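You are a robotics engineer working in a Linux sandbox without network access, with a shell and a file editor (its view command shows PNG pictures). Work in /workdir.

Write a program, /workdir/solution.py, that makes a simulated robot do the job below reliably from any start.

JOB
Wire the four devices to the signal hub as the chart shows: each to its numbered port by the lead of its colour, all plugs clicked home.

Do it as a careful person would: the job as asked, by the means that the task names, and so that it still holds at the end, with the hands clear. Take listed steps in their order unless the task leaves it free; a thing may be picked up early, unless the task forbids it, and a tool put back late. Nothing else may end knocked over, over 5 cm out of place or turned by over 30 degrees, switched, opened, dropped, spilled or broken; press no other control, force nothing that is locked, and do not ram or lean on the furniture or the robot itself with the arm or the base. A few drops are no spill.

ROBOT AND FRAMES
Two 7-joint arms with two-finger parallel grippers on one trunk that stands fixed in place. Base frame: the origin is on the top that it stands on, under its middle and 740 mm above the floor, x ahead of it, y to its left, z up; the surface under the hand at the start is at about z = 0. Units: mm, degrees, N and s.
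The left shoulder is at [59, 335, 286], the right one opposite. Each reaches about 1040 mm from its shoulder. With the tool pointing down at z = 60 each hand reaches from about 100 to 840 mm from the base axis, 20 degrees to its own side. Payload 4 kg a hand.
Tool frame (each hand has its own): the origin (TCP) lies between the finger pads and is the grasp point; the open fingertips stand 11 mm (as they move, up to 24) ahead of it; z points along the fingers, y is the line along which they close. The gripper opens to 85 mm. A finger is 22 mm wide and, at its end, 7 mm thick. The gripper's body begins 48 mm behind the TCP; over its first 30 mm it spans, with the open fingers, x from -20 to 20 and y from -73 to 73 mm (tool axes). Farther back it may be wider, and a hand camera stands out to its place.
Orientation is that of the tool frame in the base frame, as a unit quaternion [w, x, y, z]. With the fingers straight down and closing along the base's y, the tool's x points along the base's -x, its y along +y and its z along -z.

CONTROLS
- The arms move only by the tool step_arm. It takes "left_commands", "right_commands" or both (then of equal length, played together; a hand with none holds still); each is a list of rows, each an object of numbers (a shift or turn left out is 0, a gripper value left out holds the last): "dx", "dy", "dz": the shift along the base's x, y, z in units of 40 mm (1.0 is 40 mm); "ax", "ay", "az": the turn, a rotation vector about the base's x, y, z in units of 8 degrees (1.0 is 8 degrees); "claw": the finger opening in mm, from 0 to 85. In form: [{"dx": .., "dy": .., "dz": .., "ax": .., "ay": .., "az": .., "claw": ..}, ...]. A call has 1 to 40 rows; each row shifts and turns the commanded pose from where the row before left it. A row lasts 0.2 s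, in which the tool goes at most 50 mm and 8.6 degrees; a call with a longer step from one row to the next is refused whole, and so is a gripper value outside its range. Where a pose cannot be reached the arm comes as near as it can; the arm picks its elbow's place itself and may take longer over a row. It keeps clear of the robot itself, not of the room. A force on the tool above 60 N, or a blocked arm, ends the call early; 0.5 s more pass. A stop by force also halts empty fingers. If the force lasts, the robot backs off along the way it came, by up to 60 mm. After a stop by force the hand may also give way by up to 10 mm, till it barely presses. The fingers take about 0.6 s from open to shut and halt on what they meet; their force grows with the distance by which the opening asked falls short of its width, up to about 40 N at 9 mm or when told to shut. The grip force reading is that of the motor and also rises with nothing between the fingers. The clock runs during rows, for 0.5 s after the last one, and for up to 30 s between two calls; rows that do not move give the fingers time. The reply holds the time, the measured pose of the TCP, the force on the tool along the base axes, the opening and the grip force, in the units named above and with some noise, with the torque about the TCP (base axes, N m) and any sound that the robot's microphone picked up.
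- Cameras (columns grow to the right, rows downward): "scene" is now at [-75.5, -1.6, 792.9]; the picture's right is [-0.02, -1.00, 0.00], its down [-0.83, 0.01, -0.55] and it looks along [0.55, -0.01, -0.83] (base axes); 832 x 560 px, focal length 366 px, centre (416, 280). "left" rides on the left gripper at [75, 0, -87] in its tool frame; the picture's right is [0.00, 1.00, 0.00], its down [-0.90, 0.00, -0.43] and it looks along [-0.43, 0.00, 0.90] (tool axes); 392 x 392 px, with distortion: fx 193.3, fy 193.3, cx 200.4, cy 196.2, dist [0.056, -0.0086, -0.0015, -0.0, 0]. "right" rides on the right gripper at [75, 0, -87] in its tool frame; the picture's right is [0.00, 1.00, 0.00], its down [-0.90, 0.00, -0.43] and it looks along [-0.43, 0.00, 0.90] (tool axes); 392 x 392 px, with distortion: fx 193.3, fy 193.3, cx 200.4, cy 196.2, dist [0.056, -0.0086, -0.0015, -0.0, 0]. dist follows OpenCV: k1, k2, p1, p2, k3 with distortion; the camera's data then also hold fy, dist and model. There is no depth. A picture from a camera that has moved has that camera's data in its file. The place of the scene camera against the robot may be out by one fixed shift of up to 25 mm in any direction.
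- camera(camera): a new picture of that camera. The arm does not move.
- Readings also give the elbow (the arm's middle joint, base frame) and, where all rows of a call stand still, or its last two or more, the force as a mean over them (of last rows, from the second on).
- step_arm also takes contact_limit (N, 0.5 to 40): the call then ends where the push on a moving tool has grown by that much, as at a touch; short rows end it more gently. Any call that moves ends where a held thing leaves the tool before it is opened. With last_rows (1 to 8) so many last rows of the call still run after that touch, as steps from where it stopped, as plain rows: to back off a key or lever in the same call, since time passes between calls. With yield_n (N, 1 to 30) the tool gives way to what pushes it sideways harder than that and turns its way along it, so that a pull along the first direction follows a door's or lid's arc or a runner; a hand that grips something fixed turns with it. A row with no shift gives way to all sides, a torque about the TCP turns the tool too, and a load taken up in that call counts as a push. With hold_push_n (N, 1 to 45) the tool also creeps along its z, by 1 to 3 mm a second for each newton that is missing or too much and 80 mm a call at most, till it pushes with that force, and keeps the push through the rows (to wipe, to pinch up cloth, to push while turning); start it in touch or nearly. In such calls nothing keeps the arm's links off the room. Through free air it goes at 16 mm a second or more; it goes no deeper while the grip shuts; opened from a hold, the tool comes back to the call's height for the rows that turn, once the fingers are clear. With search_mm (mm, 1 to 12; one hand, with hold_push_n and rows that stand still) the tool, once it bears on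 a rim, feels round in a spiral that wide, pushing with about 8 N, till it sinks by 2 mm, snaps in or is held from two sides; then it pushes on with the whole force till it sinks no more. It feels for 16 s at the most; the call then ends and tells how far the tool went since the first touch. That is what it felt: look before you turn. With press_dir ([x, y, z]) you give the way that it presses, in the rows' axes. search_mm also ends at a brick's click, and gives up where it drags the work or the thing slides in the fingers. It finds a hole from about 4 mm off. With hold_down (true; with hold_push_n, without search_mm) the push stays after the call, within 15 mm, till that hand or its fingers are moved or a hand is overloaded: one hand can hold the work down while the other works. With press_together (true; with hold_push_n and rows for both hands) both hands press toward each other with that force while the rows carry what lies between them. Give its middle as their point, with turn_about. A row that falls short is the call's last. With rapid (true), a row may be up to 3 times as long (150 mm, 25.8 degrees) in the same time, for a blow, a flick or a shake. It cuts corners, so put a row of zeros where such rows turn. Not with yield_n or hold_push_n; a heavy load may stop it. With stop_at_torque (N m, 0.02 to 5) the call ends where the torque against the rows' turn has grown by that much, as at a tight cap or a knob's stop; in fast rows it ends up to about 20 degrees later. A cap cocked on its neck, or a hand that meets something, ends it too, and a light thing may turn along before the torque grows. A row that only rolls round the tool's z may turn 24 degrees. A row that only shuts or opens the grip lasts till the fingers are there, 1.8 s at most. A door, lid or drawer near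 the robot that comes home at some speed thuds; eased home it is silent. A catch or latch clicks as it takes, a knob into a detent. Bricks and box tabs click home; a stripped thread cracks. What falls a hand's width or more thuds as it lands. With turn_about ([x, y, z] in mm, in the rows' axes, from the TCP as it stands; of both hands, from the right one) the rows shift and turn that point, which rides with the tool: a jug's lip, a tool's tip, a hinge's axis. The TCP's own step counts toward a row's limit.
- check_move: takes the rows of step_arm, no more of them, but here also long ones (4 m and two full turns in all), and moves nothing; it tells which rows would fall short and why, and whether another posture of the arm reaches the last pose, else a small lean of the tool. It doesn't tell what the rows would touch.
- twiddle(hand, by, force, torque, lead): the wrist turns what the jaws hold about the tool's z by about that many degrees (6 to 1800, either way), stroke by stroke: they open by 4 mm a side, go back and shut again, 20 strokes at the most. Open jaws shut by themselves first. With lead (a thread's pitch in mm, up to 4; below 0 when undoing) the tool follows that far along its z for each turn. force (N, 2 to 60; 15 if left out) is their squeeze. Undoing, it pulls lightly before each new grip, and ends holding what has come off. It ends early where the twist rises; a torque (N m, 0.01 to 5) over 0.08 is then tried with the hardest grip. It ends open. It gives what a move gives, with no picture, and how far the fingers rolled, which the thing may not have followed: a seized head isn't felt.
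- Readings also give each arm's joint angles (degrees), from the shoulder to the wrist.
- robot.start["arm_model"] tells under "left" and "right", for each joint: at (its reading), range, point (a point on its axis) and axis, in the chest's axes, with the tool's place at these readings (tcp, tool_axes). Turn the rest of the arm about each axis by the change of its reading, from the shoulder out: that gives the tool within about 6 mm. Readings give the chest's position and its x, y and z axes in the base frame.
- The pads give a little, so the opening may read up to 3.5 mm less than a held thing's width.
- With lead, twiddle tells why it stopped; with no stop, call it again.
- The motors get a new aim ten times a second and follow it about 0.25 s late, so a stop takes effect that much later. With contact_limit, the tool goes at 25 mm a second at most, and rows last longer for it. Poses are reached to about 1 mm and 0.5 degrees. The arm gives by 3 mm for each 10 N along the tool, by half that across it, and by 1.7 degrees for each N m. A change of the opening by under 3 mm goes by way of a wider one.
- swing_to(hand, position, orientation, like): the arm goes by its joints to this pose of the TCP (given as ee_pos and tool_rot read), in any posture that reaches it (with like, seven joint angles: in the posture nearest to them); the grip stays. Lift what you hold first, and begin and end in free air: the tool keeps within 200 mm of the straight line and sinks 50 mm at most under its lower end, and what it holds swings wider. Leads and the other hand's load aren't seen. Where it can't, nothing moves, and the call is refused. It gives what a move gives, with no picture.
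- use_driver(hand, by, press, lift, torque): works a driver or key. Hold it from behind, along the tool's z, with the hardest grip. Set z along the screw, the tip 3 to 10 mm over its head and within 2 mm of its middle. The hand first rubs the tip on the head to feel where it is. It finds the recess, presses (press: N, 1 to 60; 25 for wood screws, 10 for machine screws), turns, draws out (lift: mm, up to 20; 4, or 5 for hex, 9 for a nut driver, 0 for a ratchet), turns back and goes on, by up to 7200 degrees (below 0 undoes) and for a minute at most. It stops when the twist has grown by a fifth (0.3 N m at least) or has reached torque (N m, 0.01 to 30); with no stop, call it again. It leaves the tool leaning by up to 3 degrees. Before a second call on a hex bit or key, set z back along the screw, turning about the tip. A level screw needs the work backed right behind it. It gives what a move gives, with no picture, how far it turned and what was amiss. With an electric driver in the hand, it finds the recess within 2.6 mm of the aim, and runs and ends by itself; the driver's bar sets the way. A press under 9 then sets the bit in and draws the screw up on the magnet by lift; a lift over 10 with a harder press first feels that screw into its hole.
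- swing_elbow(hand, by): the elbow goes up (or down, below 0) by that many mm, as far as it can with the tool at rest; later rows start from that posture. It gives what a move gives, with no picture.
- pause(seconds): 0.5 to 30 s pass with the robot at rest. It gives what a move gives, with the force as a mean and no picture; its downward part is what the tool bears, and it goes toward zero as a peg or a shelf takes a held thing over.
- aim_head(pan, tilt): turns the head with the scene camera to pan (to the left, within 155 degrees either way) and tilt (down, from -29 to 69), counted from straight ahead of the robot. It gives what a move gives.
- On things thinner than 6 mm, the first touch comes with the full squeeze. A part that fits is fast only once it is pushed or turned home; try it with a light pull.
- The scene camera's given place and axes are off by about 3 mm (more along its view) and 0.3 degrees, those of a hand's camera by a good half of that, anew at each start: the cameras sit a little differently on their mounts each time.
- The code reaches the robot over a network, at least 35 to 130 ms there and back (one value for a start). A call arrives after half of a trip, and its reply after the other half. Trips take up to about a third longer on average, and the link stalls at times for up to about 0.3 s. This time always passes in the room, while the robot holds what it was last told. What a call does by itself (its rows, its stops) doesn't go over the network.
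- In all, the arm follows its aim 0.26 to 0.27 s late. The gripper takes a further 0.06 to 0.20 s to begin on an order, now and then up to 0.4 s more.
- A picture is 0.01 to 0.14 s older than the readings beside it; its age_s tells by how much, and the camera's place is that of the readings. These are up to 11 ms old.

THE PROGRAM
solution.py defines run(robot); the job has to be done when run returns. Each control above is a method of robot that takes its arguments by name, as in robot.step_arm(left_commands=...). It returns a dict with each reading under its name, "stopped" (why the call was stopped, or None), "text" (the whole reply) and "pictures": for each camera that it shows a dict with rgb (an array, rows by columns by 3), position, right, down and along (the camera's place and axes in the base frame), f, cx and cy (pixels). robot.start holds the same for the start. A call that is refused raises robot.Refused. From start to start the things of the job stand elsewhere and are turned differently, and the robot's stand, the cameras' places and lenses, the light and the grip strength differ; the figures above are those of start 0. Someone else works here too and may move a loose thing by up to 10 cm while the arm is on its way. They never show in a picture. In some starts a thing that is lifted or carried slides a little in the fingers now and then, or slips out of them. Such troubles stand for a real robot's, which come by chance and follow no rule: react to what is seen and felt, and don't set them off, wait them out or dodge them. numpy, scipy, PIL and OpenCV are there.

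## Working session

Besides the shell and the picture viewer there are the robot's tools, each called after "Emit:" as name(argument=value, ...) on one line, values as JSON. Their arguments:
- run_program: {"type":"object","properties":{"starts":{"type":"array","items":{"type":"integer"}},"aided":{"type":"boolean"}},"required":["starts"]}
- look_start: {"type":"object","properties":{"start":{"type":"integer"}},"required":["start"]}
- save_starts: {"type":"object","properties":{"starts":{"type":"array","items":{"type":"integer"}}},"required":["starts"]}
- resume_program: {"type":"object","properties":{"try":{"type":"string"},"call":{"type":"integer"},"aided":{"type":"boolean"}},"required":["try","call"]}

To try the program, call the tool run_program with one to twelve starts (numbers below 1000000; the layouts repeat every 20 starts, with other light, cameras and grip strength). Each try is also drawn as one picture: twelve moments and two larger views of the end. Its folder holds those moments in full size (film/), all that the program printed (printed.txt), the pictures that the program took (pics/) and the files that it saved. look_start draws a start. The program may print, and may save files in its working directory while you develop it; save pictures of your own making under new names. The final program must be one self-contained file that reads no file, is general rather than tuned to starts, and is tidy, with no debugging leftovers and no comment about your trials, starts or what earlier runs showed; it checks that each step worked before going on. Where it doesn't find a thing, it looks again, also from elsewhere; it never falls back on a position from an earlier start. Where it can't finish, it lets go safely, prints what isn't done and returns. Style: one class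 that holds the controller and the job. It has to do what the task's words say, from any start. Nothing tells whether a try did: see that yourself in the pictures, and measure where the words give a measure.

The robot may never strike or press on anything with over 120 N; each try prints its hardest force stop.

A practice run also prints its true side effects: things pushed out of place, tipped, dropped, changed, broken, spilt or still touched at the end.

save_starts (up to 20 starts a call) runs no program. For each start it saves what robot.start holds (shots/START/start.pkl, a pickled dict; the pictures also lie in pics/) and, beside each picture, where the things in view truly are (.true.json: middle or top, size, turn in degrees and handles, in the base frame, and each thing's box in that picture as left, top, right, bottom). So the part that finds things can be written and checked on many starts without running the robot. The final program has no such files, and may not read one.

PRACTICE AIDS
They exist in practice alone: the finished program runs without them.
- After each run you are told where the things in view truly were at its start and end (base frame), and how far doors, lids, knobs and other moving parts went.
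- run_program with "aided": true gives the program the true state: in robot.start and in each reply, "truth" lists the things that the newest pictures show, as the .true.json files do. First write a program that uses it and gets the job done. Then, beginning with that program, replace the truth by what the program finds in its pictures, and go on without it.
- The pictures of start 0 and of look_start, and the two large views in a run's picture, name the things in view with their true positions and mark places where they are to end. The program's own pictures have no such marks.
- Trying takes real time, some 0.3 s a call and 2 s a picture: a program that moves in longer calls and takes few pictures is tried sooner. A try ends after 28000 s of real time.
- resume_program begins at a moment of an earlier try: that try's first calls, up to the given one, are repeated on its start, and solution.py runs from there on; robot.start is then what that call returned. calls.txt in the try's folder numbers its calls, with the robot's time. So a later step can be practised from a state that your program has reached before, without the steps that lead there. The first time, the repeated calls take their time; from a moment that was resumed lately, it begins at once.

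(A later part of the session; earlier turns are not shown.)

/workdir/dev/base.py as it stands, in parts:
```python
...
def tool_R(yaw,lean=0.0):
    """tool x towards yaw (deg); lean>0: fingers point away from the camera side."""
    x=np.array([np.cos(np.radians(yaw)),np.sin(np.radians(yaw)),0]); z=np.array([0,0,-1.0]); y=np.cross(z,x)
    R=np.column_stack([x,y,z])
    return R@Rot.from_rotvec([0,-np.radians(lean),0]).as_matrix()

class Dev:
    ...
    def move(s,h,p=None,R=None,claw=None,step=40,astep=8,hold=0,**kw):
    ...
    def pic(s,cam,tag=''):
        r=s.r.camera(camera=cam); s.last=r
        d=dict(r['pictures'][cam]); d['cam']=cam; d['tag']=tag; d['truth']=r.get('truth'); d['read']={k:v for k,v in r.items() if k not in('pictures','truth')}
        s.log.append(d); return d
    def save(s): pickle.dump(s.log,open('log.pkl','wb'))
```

Emit:
run_program(starts=[16], aided=true)

```text
start 16: the program crashed; ended at 6 s after 5 calls; force stops 0; side effects: none; picture: runs/002_start16/film.png
truly, at the start (base frame, mm): yellow lead middle [571.0, -124.0, 3.0]; yellow plug middle [497.0, -18.0, 8.0], turned -154.0 degrees; yellow plug middle [535.0, 0.0, 8.0], turned -154.0 degrees; green lead middle [429.0, -280.0, 3.0]; green plug middle [448.0, -150.0, 8.0], turned -34.0 degrees; green plug middle [483.0, -173.0, 8.0], turned -34.0 degrees; blue lead middle [559.0, 205.0, 3.0]; blue plug middle [551.0, 76.0, 8.0], turned -2.0 degrees; blue plug middle [593.0, 81.0, 8.0], turned 8.0 degrees; red lead middle [494.0, 274.0, 3.0]; red plug middle [456.0, 150.0, 8.0], turned 171.0 degrees; red plug middle [496.0, 146.0, 8.0], turned -7.0 degrees; wiring chart middle [188.0, 18.0, 133.0], turned 95.0 degrees
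truly, at the end (base frame, mm): yellow lead middle [571.0, -124.0, 3.0]; yellow plug middle [497.0, -18.0, 8.0], turned -154.0 degrees; yellow plug middle [535.0, 0.0, 8.0], turned -154.0 degrees; green lead middle [429.0, -280.0, 3.0]; green plug middle [448.0, -150.0, 8.0], turned -34.0 degrees; green plug middle [483.0, -173.0, 8.0], turned -34.0 degrees; blue lead middle [559.0, 205.0, 3.0]; blue plug middle [551.0, 76.0, 8.0], turned -2.0 degrees; blue plug middle [593.0, 81.0, 8.0], turned 8.0 degrees; red lead middle [494.0, 274.0, 3.0]; red plug middle [456.0, 150.0, 8.0], turned 171.0 degrees; red plug middle [496.0, 146.0, 8.0], turned -7.0 degrees; wiring chart middle [188.0, 18.0, 133.0], turned 95.0 degrees
 400. -380.  400.] err [-0.3  0.4  0.4] 0.2 F [0.1, 0.3, 0.4] gap 85.0 q [-65.9, 12.6, -71.5, 83.9, 11.8, 91.8, 175.3] None t 1.9
time: 1.9
left_ee_pos: [429.0, 166.5, 311.2]
left_tool_rot: [0.0, 0.0, 1.0, 0.0]
left_contact_force: [-0.5, 0.5, 0.0]
left_ft_torque: [-0.03, 0.0, 0.01]
left_finger_gap: 85.1
left_finger_force: 0.0
left_joint angles: [-11.3, 19.6, -48.6, 89.0, 14.9, 78.1, 141.3]
left_elbow: [188.2, 364.9, 682.1]
right_ee_pos: [399.7, -379.6, 400.4]
right_tool_rot: [0.002, 0.0, 1.0, 0.002]
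right_contact_force: [0.1, 0.3, 0.4]
right_ft_torque: [-0.03, 0.0, 0.03]
right_finger_gap: 85.0
right_finger_force: 0.1
right_joint angles: [-65.9, 12.6, -71.5, 83.9, 11.8, 91.8, 175.3]
right_elbow: [86.3, -410.5, 698.2]
right joints allow a turn about the tool's z of: [360.0, -40.0]
chest position: [-0.0, 0.0, 285.6]
chest axes: [[1.0, -0.0001, 0.0], [0.0001, 1.0, 0.0], [0.0, 0.0, 1.0]]
head pan, tilt: [3.0, 55.0]
dict_keys(['stopped', 'text', 'time', 'left_ee_pos', 'left_tool_rot', 'left_contact_force', 'left_ft_torque', 'left_finger_gap', 'left_finger_force', 'left_joint angles', 'left_elbow', 'right_ee_pos', 'right_tool_rot', 'right_contact_force', 'right_ft_torque', 'right_finger_gap', 'right_finger_force', 'right_joint angles', 'right_elbow', "right joints allow a turn about the tool's z of", 'chest position', 'chest axes', 'head pan, tilt', 'truth', 'pictures']) []
move left [500. 100. 330.] err [-11.4  10.2  -2.8] 13.1 F [-0.8, 0.2, -0.1] gap 85.1 q [-5.7, 62.4, -112.0, 71.2, 67.9, 117.3, 175.4] None t 4.6
move left [520.  20. 300.] err [-32.   90.1  26.3] 97.7 F [1.9, 0.0, -0.2] gap 85.1 q [-5.7, 62.4, -111.9, 71.5, 67.9, 117.3, 175.6] None t 5.4
move left [520.  20. 300.] err [-33.4  88.8  26. ] 107.2 F [0.0, -0.5, -0.1] gap 85.1 q [-5.5, 62.4, -111.9, 71.7, 67.8, 117.2, 175.7] None t 6.2
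Traceback (most recent call last):
  File "solution.py", line 47, in run
    d.move('left',[450,20,250],tool_R(0,25)); d.pic('left')
    ~~~~~~^^^^^^^^^^^^^^^^^^^^^^^^^^^^^^^^^^
  File "solution.py", line 21, in move
    p0,R0=s.pose(h)
          ~~~~~~^^^
  File "solution.py", line 19, in pose
    def pose(s,h): return np.array(s.last[h+'_ee_pos']),q2R(s.last[h+'_tool_rot'])
                                   ~~~~~~^^^^^^^^^^^^^
KeyError: 'left_ee_pos'
```

```bash
cd /workdir; python3 - <<'EOF'
s=open('dev/base.py').read()
s=s.replace("r=s.r.camera(camera=cam); s.last=r","r=s.r.camera(camera=cam)")
s=s.replace("d['read']={k:v for k,v in r.items() if k not in('pictures','truth')}","d['read']={k:v for k,v in s.last.items() if k not in('pictures','truth')}; d['text']=r['text']")
open('dev/base.py','w').write(s)
EOF
cat dev/base.py > solution.py; cat >> solution.py <<'EOF'

def run(robot):
    d=Dev(robot)
    d.move('right',[400,-380,400])
    d.move('left',[500,100,330],tool_R(-95))
    d.move('left',[520,20,300],tool_R(-10))
    d.move('left',[520,20,300],tool_R(0,0)); print(d.pic('left')['text'])
    d.move('left',[450,20,250],tool_R(0,25)); d.pic('left')
    d.move('left',[380,20,220],tool_R(0,35)); d.pic('left')
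    for y in (230,120,20,-80,-200):
        d.move('left',[480,y,120],tool_R(0,20)); d.pic('left')
        d.move('left',[450,y,60],tool_R(0,20)); d.pic('left')
        d.move('left',[480,y,120],tool_R(0,20))
    d.move('left',[560,150,120],tool_R(0,-25)); d.pic('left')
    d.move('left',[560,50,50],tool_R(0,0)); d.pic('left')
    d.pic('scene')
    print(d.last['text'])
    d.save()
EOF
```

```text
(no output)
```

Emit:
run_program(starts=[16], aided=true)

```text
start 16: the program ran to its end; ended at 41 s after 39 calls; force stops 0; side effects: none; picture: runs/003_start16/film.png
truly, at the start (base frame, mm): yellow lead middle [571.0, -124.0, 3.0]; yellow plug middle [497.0, -18.0, 8.0], turned -154.0 degrees; yellow plug middle [535.0, 0.0, 8.0], turned -154.0 degrees; green lead middle [429.0, -280.0, 3.0]; green plug middle [448.0, -150.0, 8.0], turned -34.0 degrees; green plug middle [483.0, -173.0, 8.0], turned -34.0 degrees; blue lead middle [559.0, 205.0, 3.0]; blue plug middle [551.0, 76.0, 8.0], turned -2.0 degrees; blue plug middle [593.0, 81.0, 8.0], turned 8.0 degrees; red lead middle [494.0, 274.0, 3.0]; red plug middle [456.0, 150.0, 8.0], turned 171.0 degrees; red plug middle [496.0, 146.0, 8.0], turned -7.0 degrees; wiring chart middle [188.0, 18.0, 133.0], turned 95.0 degrees
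truly, at the end (base frame, mm): yellow lead middle [571.0, -124.0, 3.0]; yellow plug middle [497.0, -18.0, 8.0], turned -154.0 degrees; yellow plug middle [535.0, 0.0, 8.0], turned -154.0 degrees; green lead middle [429.0, -280.0, 3.0]; green plug middle [448.0, -150.0, 8.0], turned -34.0 degrees; green plug middle [483.0, -173.0, 8.0], turned -34.0 degrees; blue lead middle [559.0, 205.0, 3.0]; blue plug middle [551.0, 76.0, 8.0], turned -2.0 degrees; blue plug middle [593.0, 81.0, 8.0], turned 8.0 degrees; red lead middle [494.0, 274.0, 3.0]; red plug middle [456.0, 150.0, 8.0], turned 171.0 degrees; red plug middle [496.0, 146.0, 8.0], turned -7.0 degrees; wiring chart middle [188.0, 18.0, 133.0], turned 95.0 degrees
.2, 85.4, -3.8, 65.1, -22.2] None t 20.2
move left [480. 120. 120.] err [0.8 0.4 0.2] 0.7 F [-0.2, 0.8, 0.3] gap 85.1 q [18.1, 45.9, -6.2, 76.8, -3.6, 75.8, -21.2] None t 21.3
move left [480.  20. 120.] err [-1.3  1.4 -0.5] 0.5 F [0.1, 0.2, -0.1] gap 85.1 q [27.3, 51.4, -6.4, 65.2, -5.6, 80.7, -30.9] None t 23.3
move left [450.  20.  60.] err [ 1.9 -0.5 -1.1] 0.1 F [0.5, -0.3, 1.0] gap 85.1 q [27.7, 53.5, -8.1, 73.8, -4.6, 69.9, -31.3] None t 24.4
move left [480.  20. 120.] err [-1.8  0.7  1.3] 0.2 F [-0.5, -0.2, -0.9] gap 85.1 q [26.7, 51.3, -7.8, 65.2, -4.6, 80.7, -31.2] None t 25.5
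move left [480. -80. 120.] err [ 0.6  2.9 -0.1] 0.2 F [0.4, -0.1, 0.0] gap 85.1 q [35.1, 60.2, -7.6, 45.9, -6.0, 89.7, -39.0] None t 26.7
move left [450. -80.  60.] err [-0.9 -2.4  0.8] 0.4 F [0.9, -0.5, 0.0] gap 85.1 q [36.5, 60.6, -7.9, 56.7, -6.2, 78.2, -38.8] None t 27.9
move left [480. -80. 120.] err [-2.  -1.1 -0.2] 0.4 F [-0.1, 0.4, 0.2] gap 85.1 q [35.5, 59.8, -7.4, 46.7, -6.1, 88.8, -39.3] None t 29.8
move left [ 480. -200.  120.] err [ 2.2 33.6 -0.8] 0.2 F [0.1, 0.2, 0.1] gap 85.1 q [42.9, 79.2, -5.6, 2.7, -9.4, 112.2, -47.2] None t 31.9
move left [ 450. -200.   60.] err [0.1 2.8 1.5] 0.1 F [0.3, -0.4, 0.5] gap 85.1 q [46.5, 77.6, -1.9, 16.9, -12.7, 99.2, -47.6] None t 33.2
move left [ 480. -200.  120.] err [-20.3   2.5 -34.9] 0.3 F [0.3, -0.5, -0.1] gap 85.1 q [46.2, 81.9, -0.6, 2.4, -14.4, 109.0, -49.4] None t 34.8
move left [560. 150. 120.] err [ 0.3  1.6 -4.2] 0.3 F [0.0, 0.1, -0.2] gap 85.1 q [36.5, 31.6, 15.7, 111.5, 6.8, 15.1, -30.6] None t 38.1
move left [560.  50.  50.] err [-0.2 -0.2  4. ] 0.4 F [0.1, -1.1, -0.4] gap 85.1 q [30.9, 50.1, 3.2, 77.4, -2.9, 52.4, -27.3] None t 40.4
time: 40.4
left_ee_pos: [559.8, 49.8, 54.0]
left_tool_rot: [-0.001, 1.0, 0.003, 0.001]
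left_contact_force: [0.1, -1.1, -0.4]
left_ft_torque: [-0.03, 0.0, -0.03]
left_finger_gap: 85.1
left_finger_force: 0.1
left_joint angles: [30.9, 50.1, 3.2, 77.4, -2.9, 52.4, -27.3]
left_elbow: [341.3, 167.9, 555.7]
right_ee_pos: [399.4, -379.7, 400.1]
right_tool_rot: [0.001, 0.0, 1.0, 0.001]
right_contact_force: [0.5, 0.1, 0.1]
right_ft_torque: [0.02, 0.01, -0.01]
right_finger_gap: 85.0
right_finger_force: 0.0
right_joint angles: [-65.6, 12.6, -71.1, 83.9, 11.9, 91.9, 175.3]
right_elbow: [86.3, -410.7, 697.5]
left joints allow a turn about the tool's z of: [240.0, -180.0]
chest position: [-0.0, 0.0, 285.6]
chest axes: [[1.0, 0.0, 0.0], [0.0, 1.0, 0.0], [0.0, 0.0, 1.0]]
head pan, tilt: [3.0, 55.0]
```

```bash
cd /workdir; ls runs/003_start16 runs/003_start16/pics; head -8 runs/003_start16/printed.txt; cat > dev/sheet.py <<'EOF'
import sys,pickle,cv2,numpy as np,glob
def sheet(ims,out,cols=4,scale=1.0,labels=None):
    h=max(i.shape[0] for i in ims); w=max(i.shape[1] for i in ims)
    L=[]
    for k,im in enumerate(ims):
        c=np.zeros((h,w,3),np.uint8); c[:im.shape[0],:im.shape[1]]=im
        if scale!=1: c=cv2.resize(c,None,fx=scale,fy=scale,interpolation=cv2.INTER_CUBIC if scale>1 else cv2.INTER_AREA)
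        cv2.putText(c,str(k if labels is None else labels[k]),(4,16),0,0.5,(255,0,255),1); L.append(c)
    while len(L)%cols: L.append(np.zeros_like(L[0]))
    cv2.imwrite(out,np.vstack([np.hstack(L[i:i+cols]) for i in range(0,len(L),cols)])[:,:,::-1])
if __name__=='__main__':
    log=pickle.load(open(sys.argv[1],'rb'))
    idx=eval(sys.argv[2]); sc=float(sys.argv[3]); cols=int(sys.argv[4])
    sheet([log[i]['rgb'] for i in idx],'v/s.png',cols,sc,[f"{i} {log[i].get('tag','')}" for i in idx])
EOF
python3 dev/sheet.py runs/003_start16/log.pkl "range(15)" 1 4
```

```text
runs/003_start16:
calls.txt
film
film.png
log.pkl
pics
printed.txt
solution.py

runs/003_start16/pics:
000_left.json
000_left.png
000_right.json
000_right.png
000_scene.json
000_scene.png
006_left.json
006_left.png
008_left.json
008_left.png
010_left.json
010_left.png
013_left.json
013_left.png
015_left.json
015_left.png
018_left.json
018_left.png
021_left.json
021_left.png
024_left.json
024_left.png
027_left.json
027_left.png
030_left.json
030_left.png
032_left.json
032_left.png
036_left.json
036_left.png
038_left.json
038_left.png
042_left.json
042_left.png
044_left.json
044_left.png
045_scene.json
045_scene.png
move right [ 400. -380.  400.] err [-0.6 -0.2  0.2] 0.2 F [0.1, 0.1, 0.3] gap 85.0 q [-66.0, 12.6, -71.4, 83.9, 11.8, 91.8, 175.5] None t 1.9
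move left [500. 100. 330.] err [-0.9 -0.5  0.5] 0.2 F [-0.9, 0.2, 0.1] gap 85.1 q [12.5, 28.1, -26.6, 68.2, 12.4, 86.3, 57.6] None t 4.7
move left [520.  20. 300.] err [ 1.9  1.6 -0.7] 0.2 F [1.9, -0.1, -0.1] gap 85.1 q [30.3, 35.3, -7.0, 58.8, 4.2, 86.0, -26.3] None t 7.5
move left [520.  20. 300.] err [-0.5 -0.8 -0.1] 0.5 F [-0.5, 0.7, -0.7] gap 85.1 q [31.4, 35.4, -5.0, 58.4, 2.6, 86.6, -35.4] None t 8.5
taken
move left [450.  20. 250.] err [-0.9  1.4 -1.4] 0.2 F [0.1, 1.1, 0.0] gap 85.1 q [26.8, 44.9, -8.8, 55.7, -7.7, 100.4, -34.1] None t 10.1
move left [380.  20. 220.] err [-0.1 -2.2  1.4] 0.5 F [0.2, -0.7, 0.8] gap 85.1 q [27.0, 44.9, -10.7, 66.3, -12.2, 98.0, -35.4] None t 11.2
move left [480. 230. 120.] err [-1.7  1.9  0.2] 0.2 F [0.5, -0.6, 1.1] gap 85.1 q [7.5, 42.2, -5.0, 84.6, -0.8, 73.0, -11.4] None t 14.1
```

View /workdir/v/s.png

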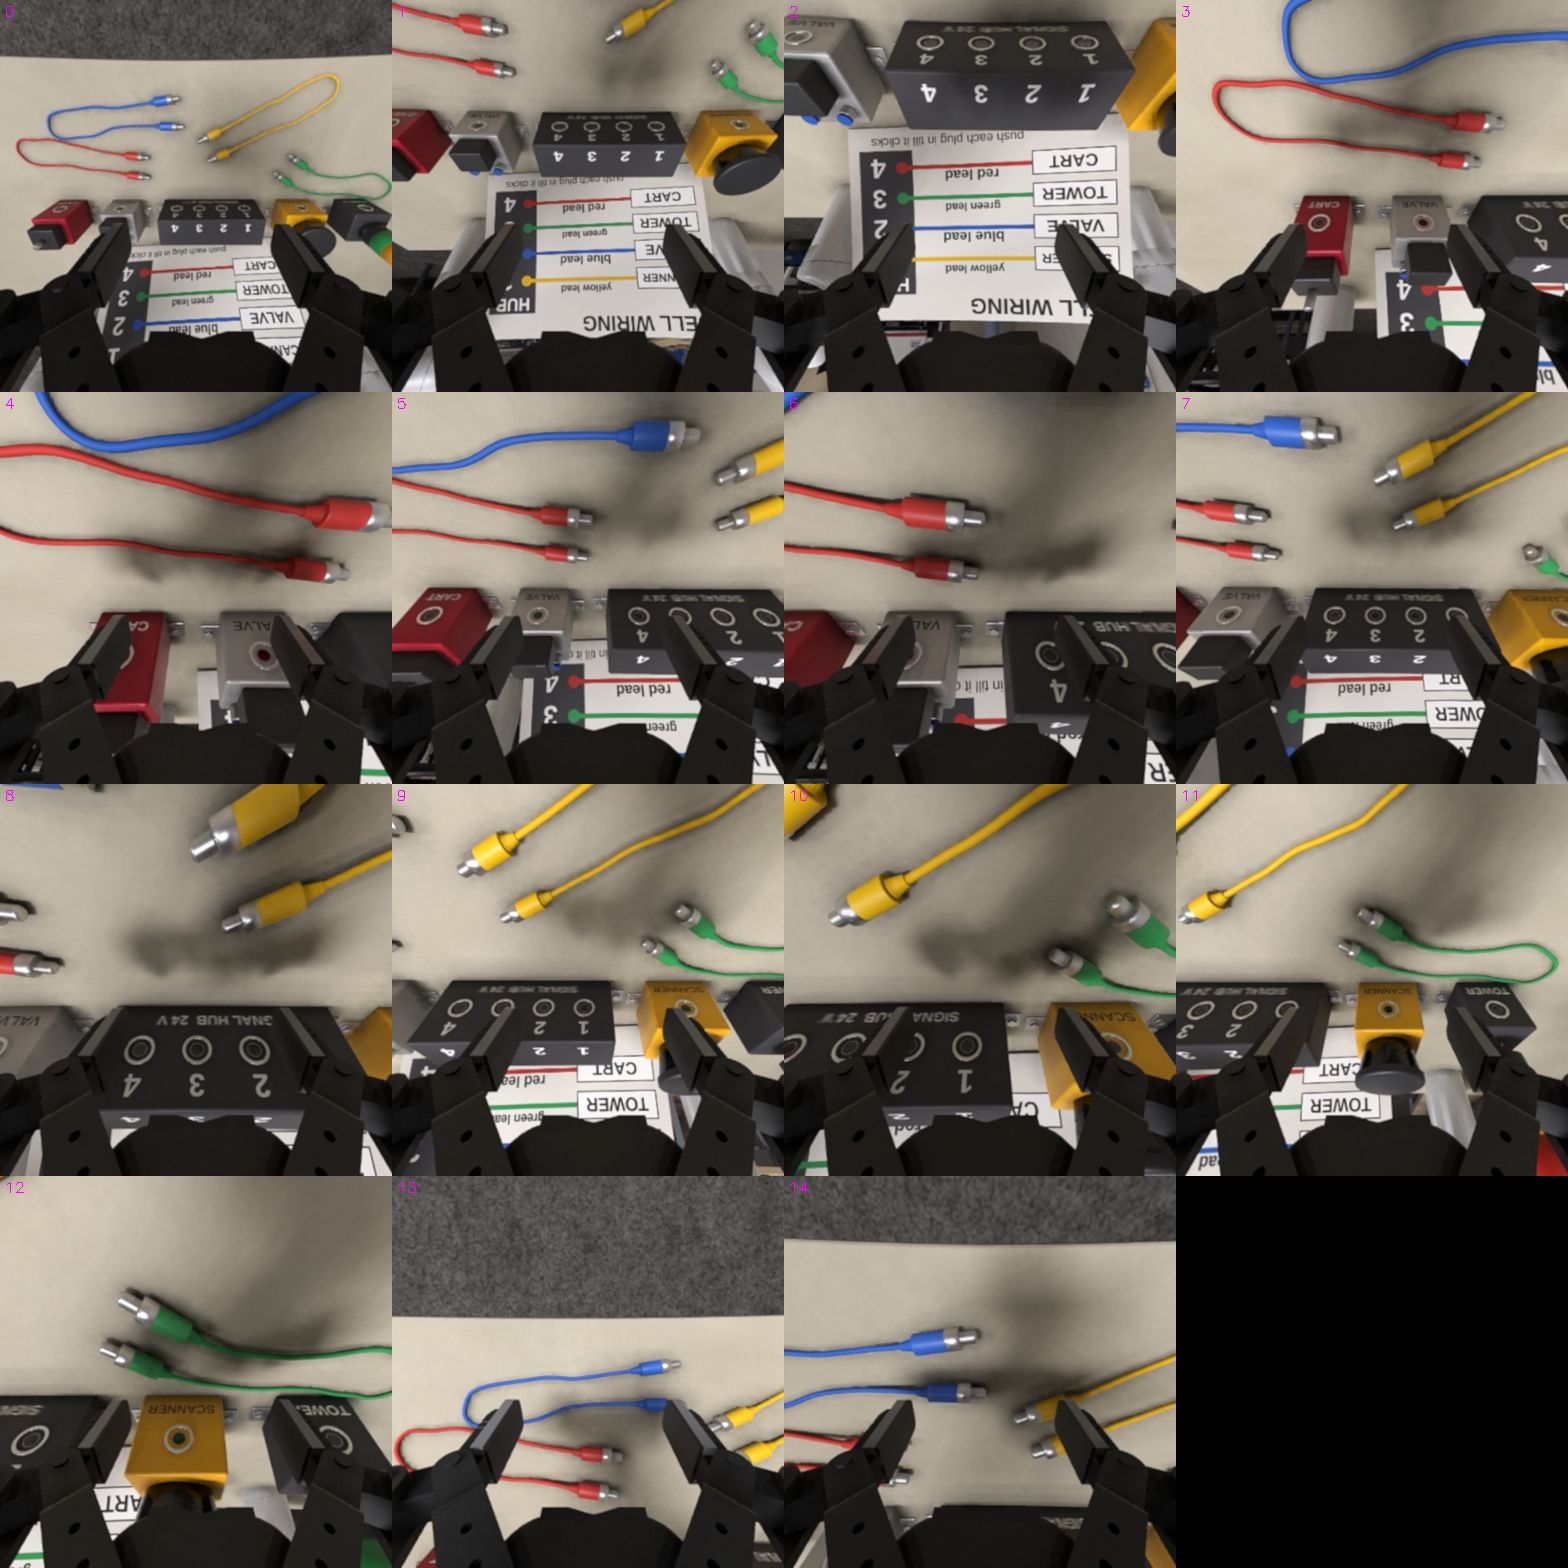

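```bash
cd /workdir; python3 dev/sheet.py runs/003_start16/log.pkl "[4,6,8,12]" 2 2; python3 - <<'EOF'
import pickle
log=pickle.load(open('/workdir/runs/003_start16/log.pkl','rb'))
print(set(t['name'] for l in log for t in l['truth']))
print(log[8]['truth'])
for l in log[:15]: print(l['position'],l['along'],l['age_s'])
EOF
```

```text
{'red lead', 'blue plug', 'green plug', 'yellow plug', 'green lead', 'red plug', 'wiring chart', 'blue lead', 'yellow lead'}
[{'name': 'yellow lead', 'centre': [571.0, -124.0, 3.0], 'corners': [[508.0, -41.0, 8.0], [598.0, -210.0, 2.0], [625.0, -195.0, 2.0], [546.0, -23.0, 8.0]], 'top_z': 8.0}, {'name': 'yellow plug', 'centre': [497.0, -18.0, 8.0], 'size': [16.0, 16.0, 53.0], 'yaw': -154.0, 'tilt': 90, 'foot_top_z': [0.0, 16.0]}, {'name': 'yellow plug', 'centre': [535.0, 0.0, 8.0], 'size': [16.0, 16.0, 53.0], 'yaw': -154.0, 'tilt': 90, 'foot_top_z': [0.0, 16.0]}, {'name': 'green lead', 'centre': [429.0, -280.0, 3.0], 'corners': [[404.0, -367.0, 2.0], [433.0, -367.0, 2.0], [469.0, -194.0, 8.0], [434.0, -171.0, 8.0]], 'top_z': 8.0}, {'name': 'green plug', 'centre': [448.0, -150.0, 8.0], 'size': [16.0, 16.0, 53.0], 'yaw': -34.0, 'tilt': 90, 'foot_top_z': [0.0, 16.0]}, {'name': 'green plug', 'centre': [483.0, -173.0, 8.0], 'size': [16.0, 16.0, 53.0], 'yaw': -34.0, 'tilt': 90, 'foot_top_z': [0.0, 16.0]}, {'name': 'blue lead', 'centre': [559.0, 205.0, 3.0], 'corners': [[530.0, 287.0, 2.0], [552.0, 101.0, 8.0], [589.0, 107.0, 8.0], [564.0, 288.0, 2.0]], 'top_z': 8.0}, {'name': 'blue plug', 'centre': [551.0, 76.0, 8.0], 'size': [16.0, 16.0, 53.0], 'yaw': -2.0, 'tilt': 90, 'foot_top_z': [0.0, 16.0]}, {'name': 'blue plug', 'centre': [593.0, 81.0, 8.0], 'size': [16.0, 16.0, 53.0], 'yaw': 8.0, 'tilt': 90, 'foot_top_z': [0.0, 16.0]}, {'name': 'red lead',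 'centre': [494.0, 274.0, 3.0], 'corners': [[460.0, 175.0, 8.0], [499.0, 171.0, 8.0], [521.0, 357.0, 2.0], [486.0, 357.0, 2.0]], 'top_z': 8.0}, {'name': 'red plug', 'centre': [456.0, 150.0, 8.0], 'size': [16.0, 16.0, 53.0], 'yaw': 171.0, 'tilt': 90, 'foot_top_z': [0.0, 16.0]}, {'name': 'red plug', 'centre': [496.0, 146.0, 8.0], 'size': [16.0, 16.0, 53.0], 'yaw': -7.0, 'tilt': 90, 'foot_top_z': [0.0, 16.0]}, {'name': 'wiring chart', 'centre': [188.0, 18.0, 133.0], 'size': [420.0, 193.0, 265.0], 'yaw': 95.0, 'tilt': 0, 'foot_top_z': [0.0, 265.0]}]
[594.6  18.8 385.8] [-0.4357  0.0017 -0.9   ] 0.032
[553.4  20.8 295.2] [-0.7707  0.0011 -0.6372] 0.014
[491.1  17.5 248.9] [-0.8691  0.0031 -0.4948] 0.032
[578.2 231.4 175.3] [-0.7146 -0.0015 -0.6995] 0.014
[551.3 229.8 116.7] [-7.118e-01 -7.000e-04 -7.024e-01] 0.023
[579.  117.6 176. ] [-0.7115  0.0039 -0.7027] 0.025
[550.3 118.9 115.2] [-0.7165  0.0009 -0.6976] 0.042
[578.6  21.8 174.9] [-0.714  -0.0039 -0.7001] 0.044
[551.8  19.  114.5] [-0.7131  0.0024 -0.7011] 0.018
[579.9 -77.6 175.1] [-0.7151  0.0013 -0.6991] 0.032
[548.7 -82.7 115.3] [-0.7151  0.0057 -0.699 ] 0.025
[ 582.1 -166.6  174.7] [-0.7149 -0.0031 -0.6992] 0.035
[ 549.4 -197.9  115.9] [-0.7126  0.0033 -0.7016] 0.025
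[591.2 151.1 225.9] [-0.011  -0.0019 -0.9999] 0.026
[634.2  49.5 140.6] [-4.288e-01 -4.000e-04 -9.034e-01] 0.026
```

View /workdir/v/s.png

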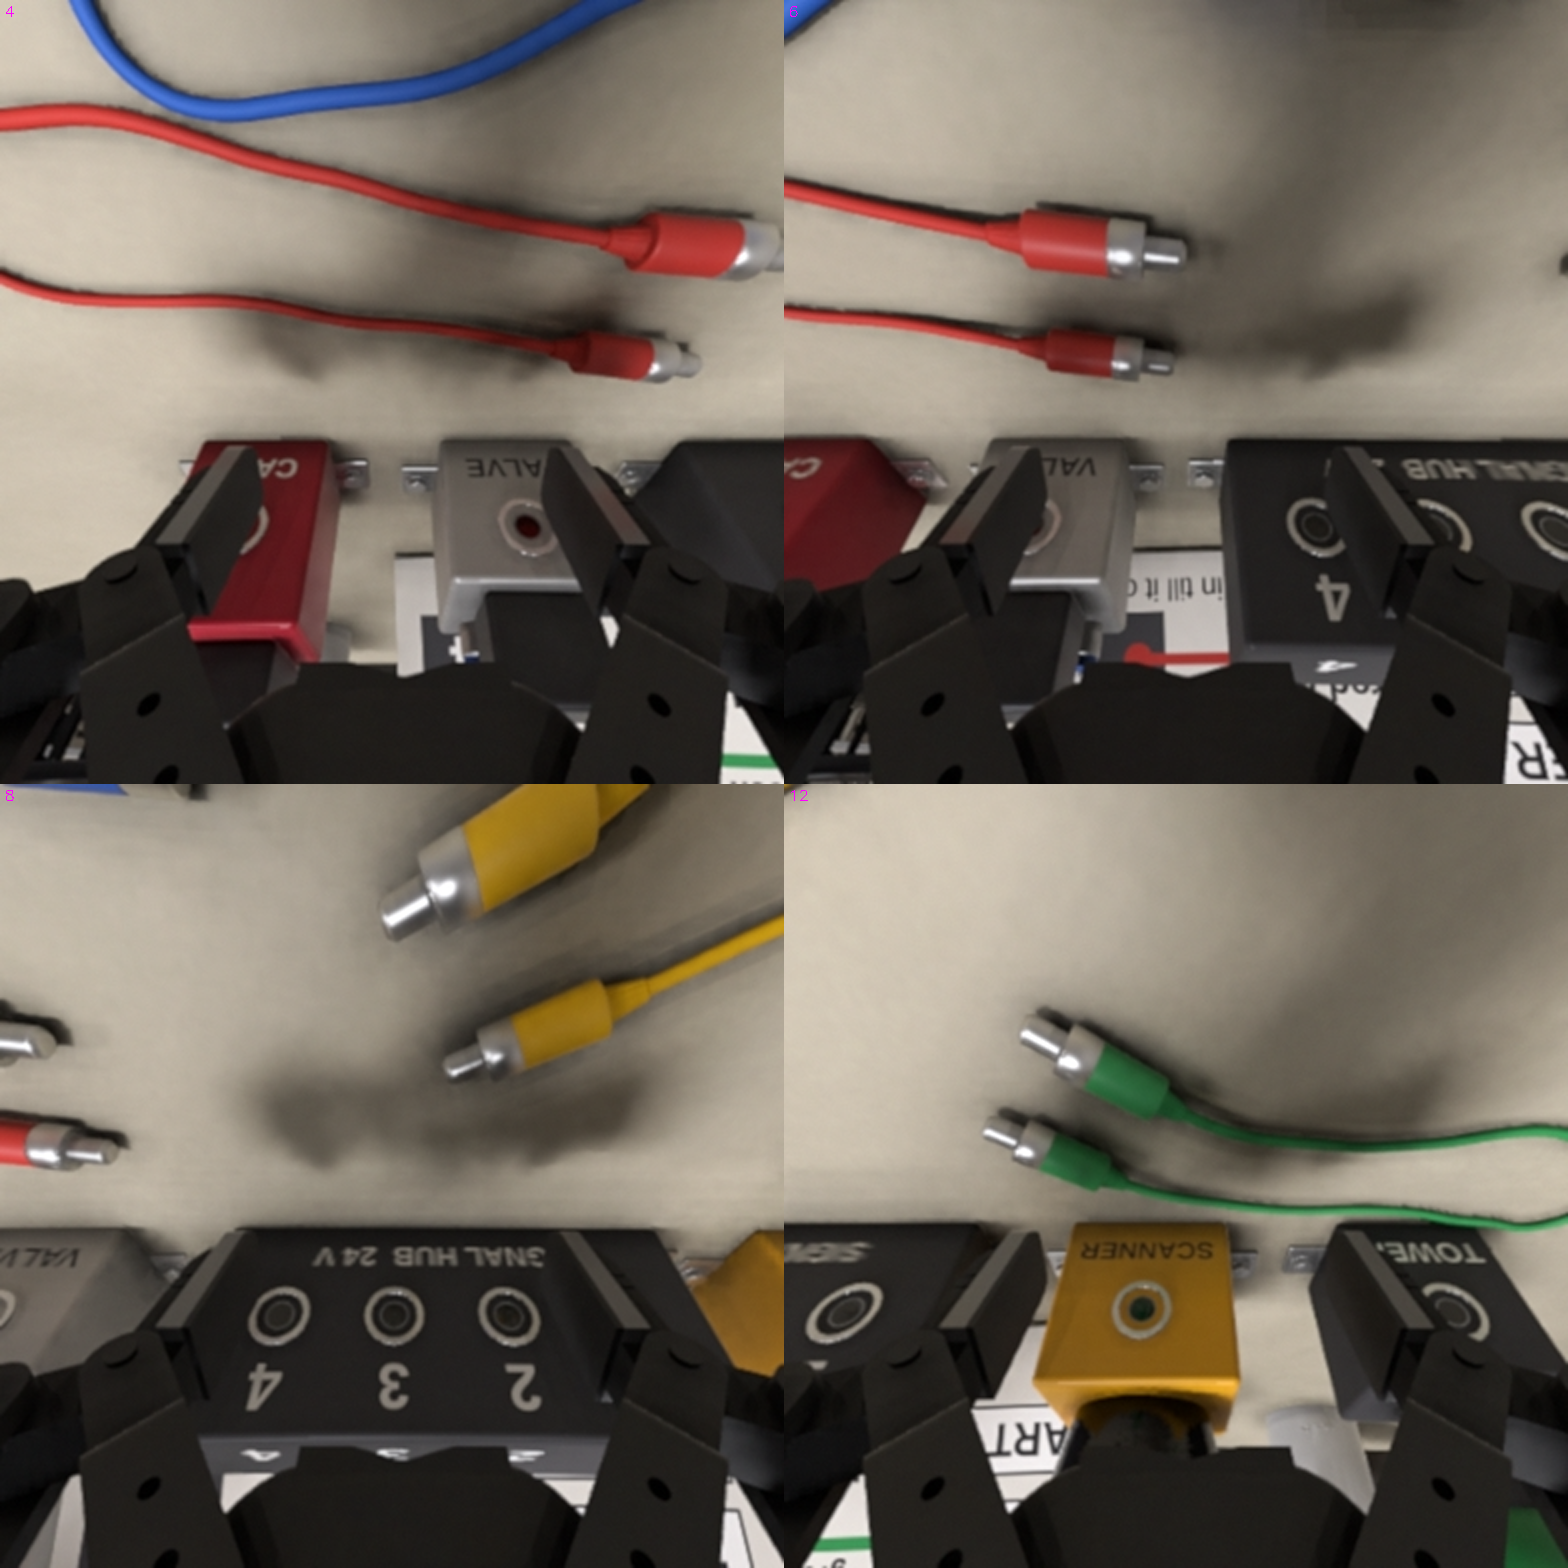

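```bash
cd /workdir; cat > dev/geo.py <<'EOF'
import numpy as np, cv2, pickle
def project(pic,P):
    P=np.asarray(P,float)-pic['position']
    z=P@pic['along']; z=np.where(z>1,z,np.nan)
    x=P@pic['right']/z; y=P@pic['down']/z
    if 'dist' in pic:
        k1,k2,p1,p2,k3=pic['dist']; r=x*x+y*y; g=1+r*(k1+r*(k2+r*k3)); g=np.where(r<3,g,np.nan)
        x,y=x*g+2*p1*x*y+p2*(r+2*x*x), y*g+p1*(r+2*y*y)+2*p2*x*y
    return np.stack([x*pic['f']+pic['cx'],y*pic.get('fy',pic['f'])+pic['cy']],-1)
def rays(pic,uv):
    uv=np.asarray(uv,float).reshape(-1,1,2)
    K=np.array([[pic['f'],0,pic['cx']],[0,pic.get('fy',pic['f']),pic['cy']],[0,0,1]])
    n=cv2.undistortPoints(uv,K,np.asarray(pic.get('dist',np.zeros(5)),float)).reshape(-1,2)
    d=n[:,:1]*pic['right']+n[:,1:]*pic['down']+pic['along']
    return d/np.linalg.norm(d,axis=1,keepdims=True)
def tri(obs):
    A=np.zeros((3,3));b=np.zeros(3)
    for pic,uv in obs:
        d=rays(pic,uv)[0]; M=np.eye(3)-np.outer(d,d); A+=M; b+=M@pic['position']
    P=np.linalg.solve(A,b); return P,[np.round(project(p,P)-uv,1) for p,uv in obs]
def rectify(pic,o,a,b,ra,rb,res):
    A,B=np.meshgrid(np.arange(ra[0],ra[1],res),np.arange(rb[0],rb[1],res))
    P=np.asarray(o,float)+A[...,None]*np.asarray(a,float)+B[...,None]*np.asarray(b,float)
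    uv=np.nan_to_num(project(pic,P),nan=-10).astype(np.float32)
    return cv2.remap(pic['rgb'],uv[...,0],uv[...,1],cv2.INTER_CUBIC)
EOF
cat > /tmp/a.py <<'EOF'
import sys; sys.path.insert(0,'dev')
from geo import *; from sheet import sheet
log=pickle.load(open('runs/003_start16/log.pkl','rb'))
print(tri([(log[8],(139.5,266)),(log[6],((1317-784)/2,522/2)),(log[2],(929-784,43)),(log[5],(640-392,615-392))]))
print(tri([(log[8],(197,265.5)),(log[2],(980-784,43))]))
print(tri([(log[12],((1141-784)/2,(1309-784)/2)),(log[9],(685-392,1008-784)),(log[11],(1388-1176,1006-784))]))
ims=[]
for i in (3,5,7,8,9,11,12,2):
    ims.append(rectify(log[i],[391,0,0],[0,1,0],[0,0,-1],(-340,340),(-110,10),0.4))
sheet(ims,'v/s.png',1)
EOF
python3 /tmp/a.py
```

```text
(array([405.33668078,  66.81402096,  45.96080187]), [array([ 0.1, -1. ]), array([0.9, 1.5]), array([ 0.7, -0.5]), array([-1.1,  0. ])])
(array([405.874918  ,  22.38411039,  46.81181668]), [array([-0.5,  0. ]), array([0.5, 0. ])])
(array([ 404.64706601, -180.00994046,   45.01735788]), [array([-0.2, -1.4]), array([ 0.4, -1.1]), array([-0.2,  2.1])])
```

```bash
cd /workdir; sed -i 's/\[391,0,0\]/[405,0,0]/' /tmp/a.py; sed -i 's/(3,5,7,8,9,11,12,2)/(3,7,8,11,12,2)/' /tmp/a.py; python3 /tmp/a.py
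```

```text
(array([405.33668078,  66.81402096,  45.96080187]), [array([ 0.1, -1. ]), array([0.9, 1.5]), array([ 0.7, -0.5]), array([-1.1,  0. ])])
(array([405.874918  ,  22.38411039,  46.81181668]), [array([-0.5,  0. ]), array([0.5, 0. ])])
(array([ 404.64706601, -180.00994046,   45.01735788]), [array([-0.2, -1.4]), array([ 0.4, -1.1]), array([-0.2,  2.1])])
```

View /workdir/v/s.png

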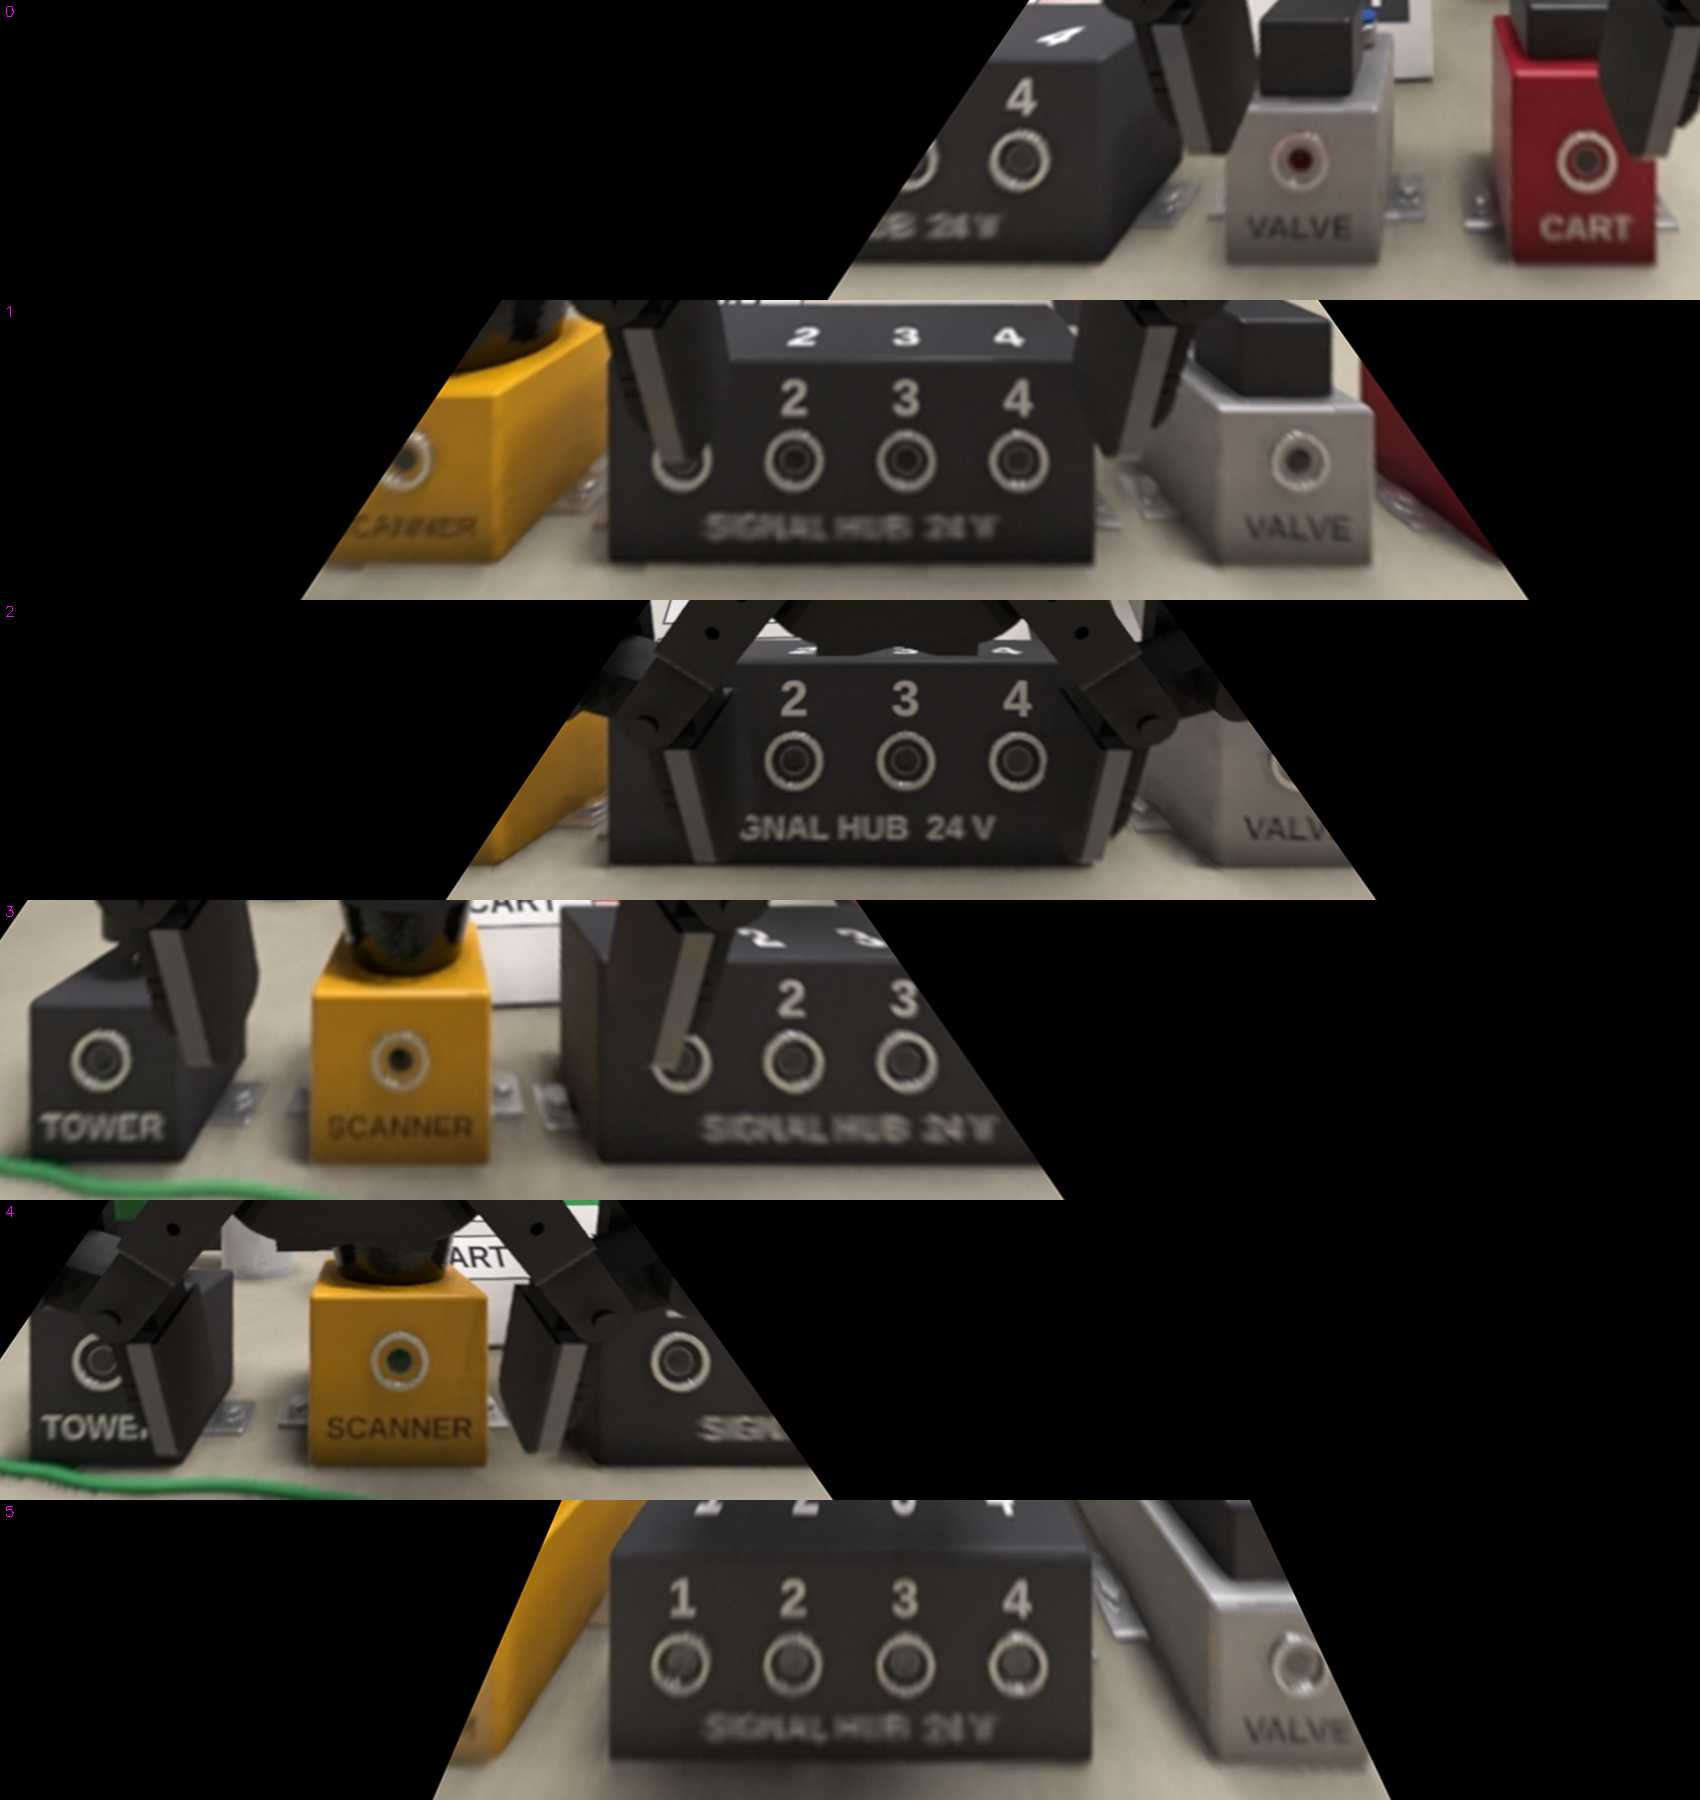

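```bash
cd /workdir; cat > /tmp/a.py <<'EOF'
import sys; sys.path.insert(0,'dev')
from geo import *; from sheet import sheet
log=pickle.load(open('runs/003_start16/log.pkl','rb'))
ims=[]
for i,c,yaw in ((6,[496,146,8],-97),(8,[497,-18,8],116),(14,[593,81,8],-82),(14,[551,76,8],-92)):
    a=np.array([np.cos(np.radians(yaw)),np.sin(np.radians(yaw)),0]); b=np.array([a[1],-a[0],0])
    im=rectify(log[i],c,a,b,(-40,40),(-15,15),0.1).copy()
    for k in range(0,800,50): cv2.line(im,(k,0),(k,20 if k%100 else 40),(255,0,255),1)
    for k in range(0,300,50): cv2.line(im,(0,k),(20,k),(255,0,255),1)
    ims.append(im)
sheet(ims,'v/s.png',2)
# chart corners
print(tri([(log[1],(528-392,204)),(log[2],(902-784,168)),(log[0],(145,273))]))
print(tri([(log[1],(528-392,230)),(log[2],(903-784,199)),(log[0],(141,297))]))
print(tri([(log[1],(528-392,255)),(log[0],(137,325))]))
print(tri([(log[1],(632-392,199)),(log[2],(1032-784,163)),(log[0],(235,267))]))
print(tri([(log[1],(636-392,277)),(log[2],(1035-784,258))]))
EOF
python3 /tmp/a.py
```

```text
(array([243.71333934, 148.75103605,  59.25621388]), [array([0.7, 0.1]), array([0.3, 0.8]), array([-0.7, -0.6])])
(array([218.32873784, 147.69900442, 101.65816903]), [array([-0. , -0.9]), array([0.1, 1. ]), array([-0. ,  0.1])])
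(array([192.92960498, 146.07862475, 143.10440496]), [array([-0.5, -0.1]), array([0.4, 0.2])])
(array([239.10198223, -60.97073924,  41.95434799]), [array([-0.1, -0.5]), array([0.7, 0.1]), array([-0.4,  0.4])])
(array([201.26675743, -55.0076008 , 186.73362968]), [array([ 0.3, -0.2]), array([-0.4,  0.2])])
```

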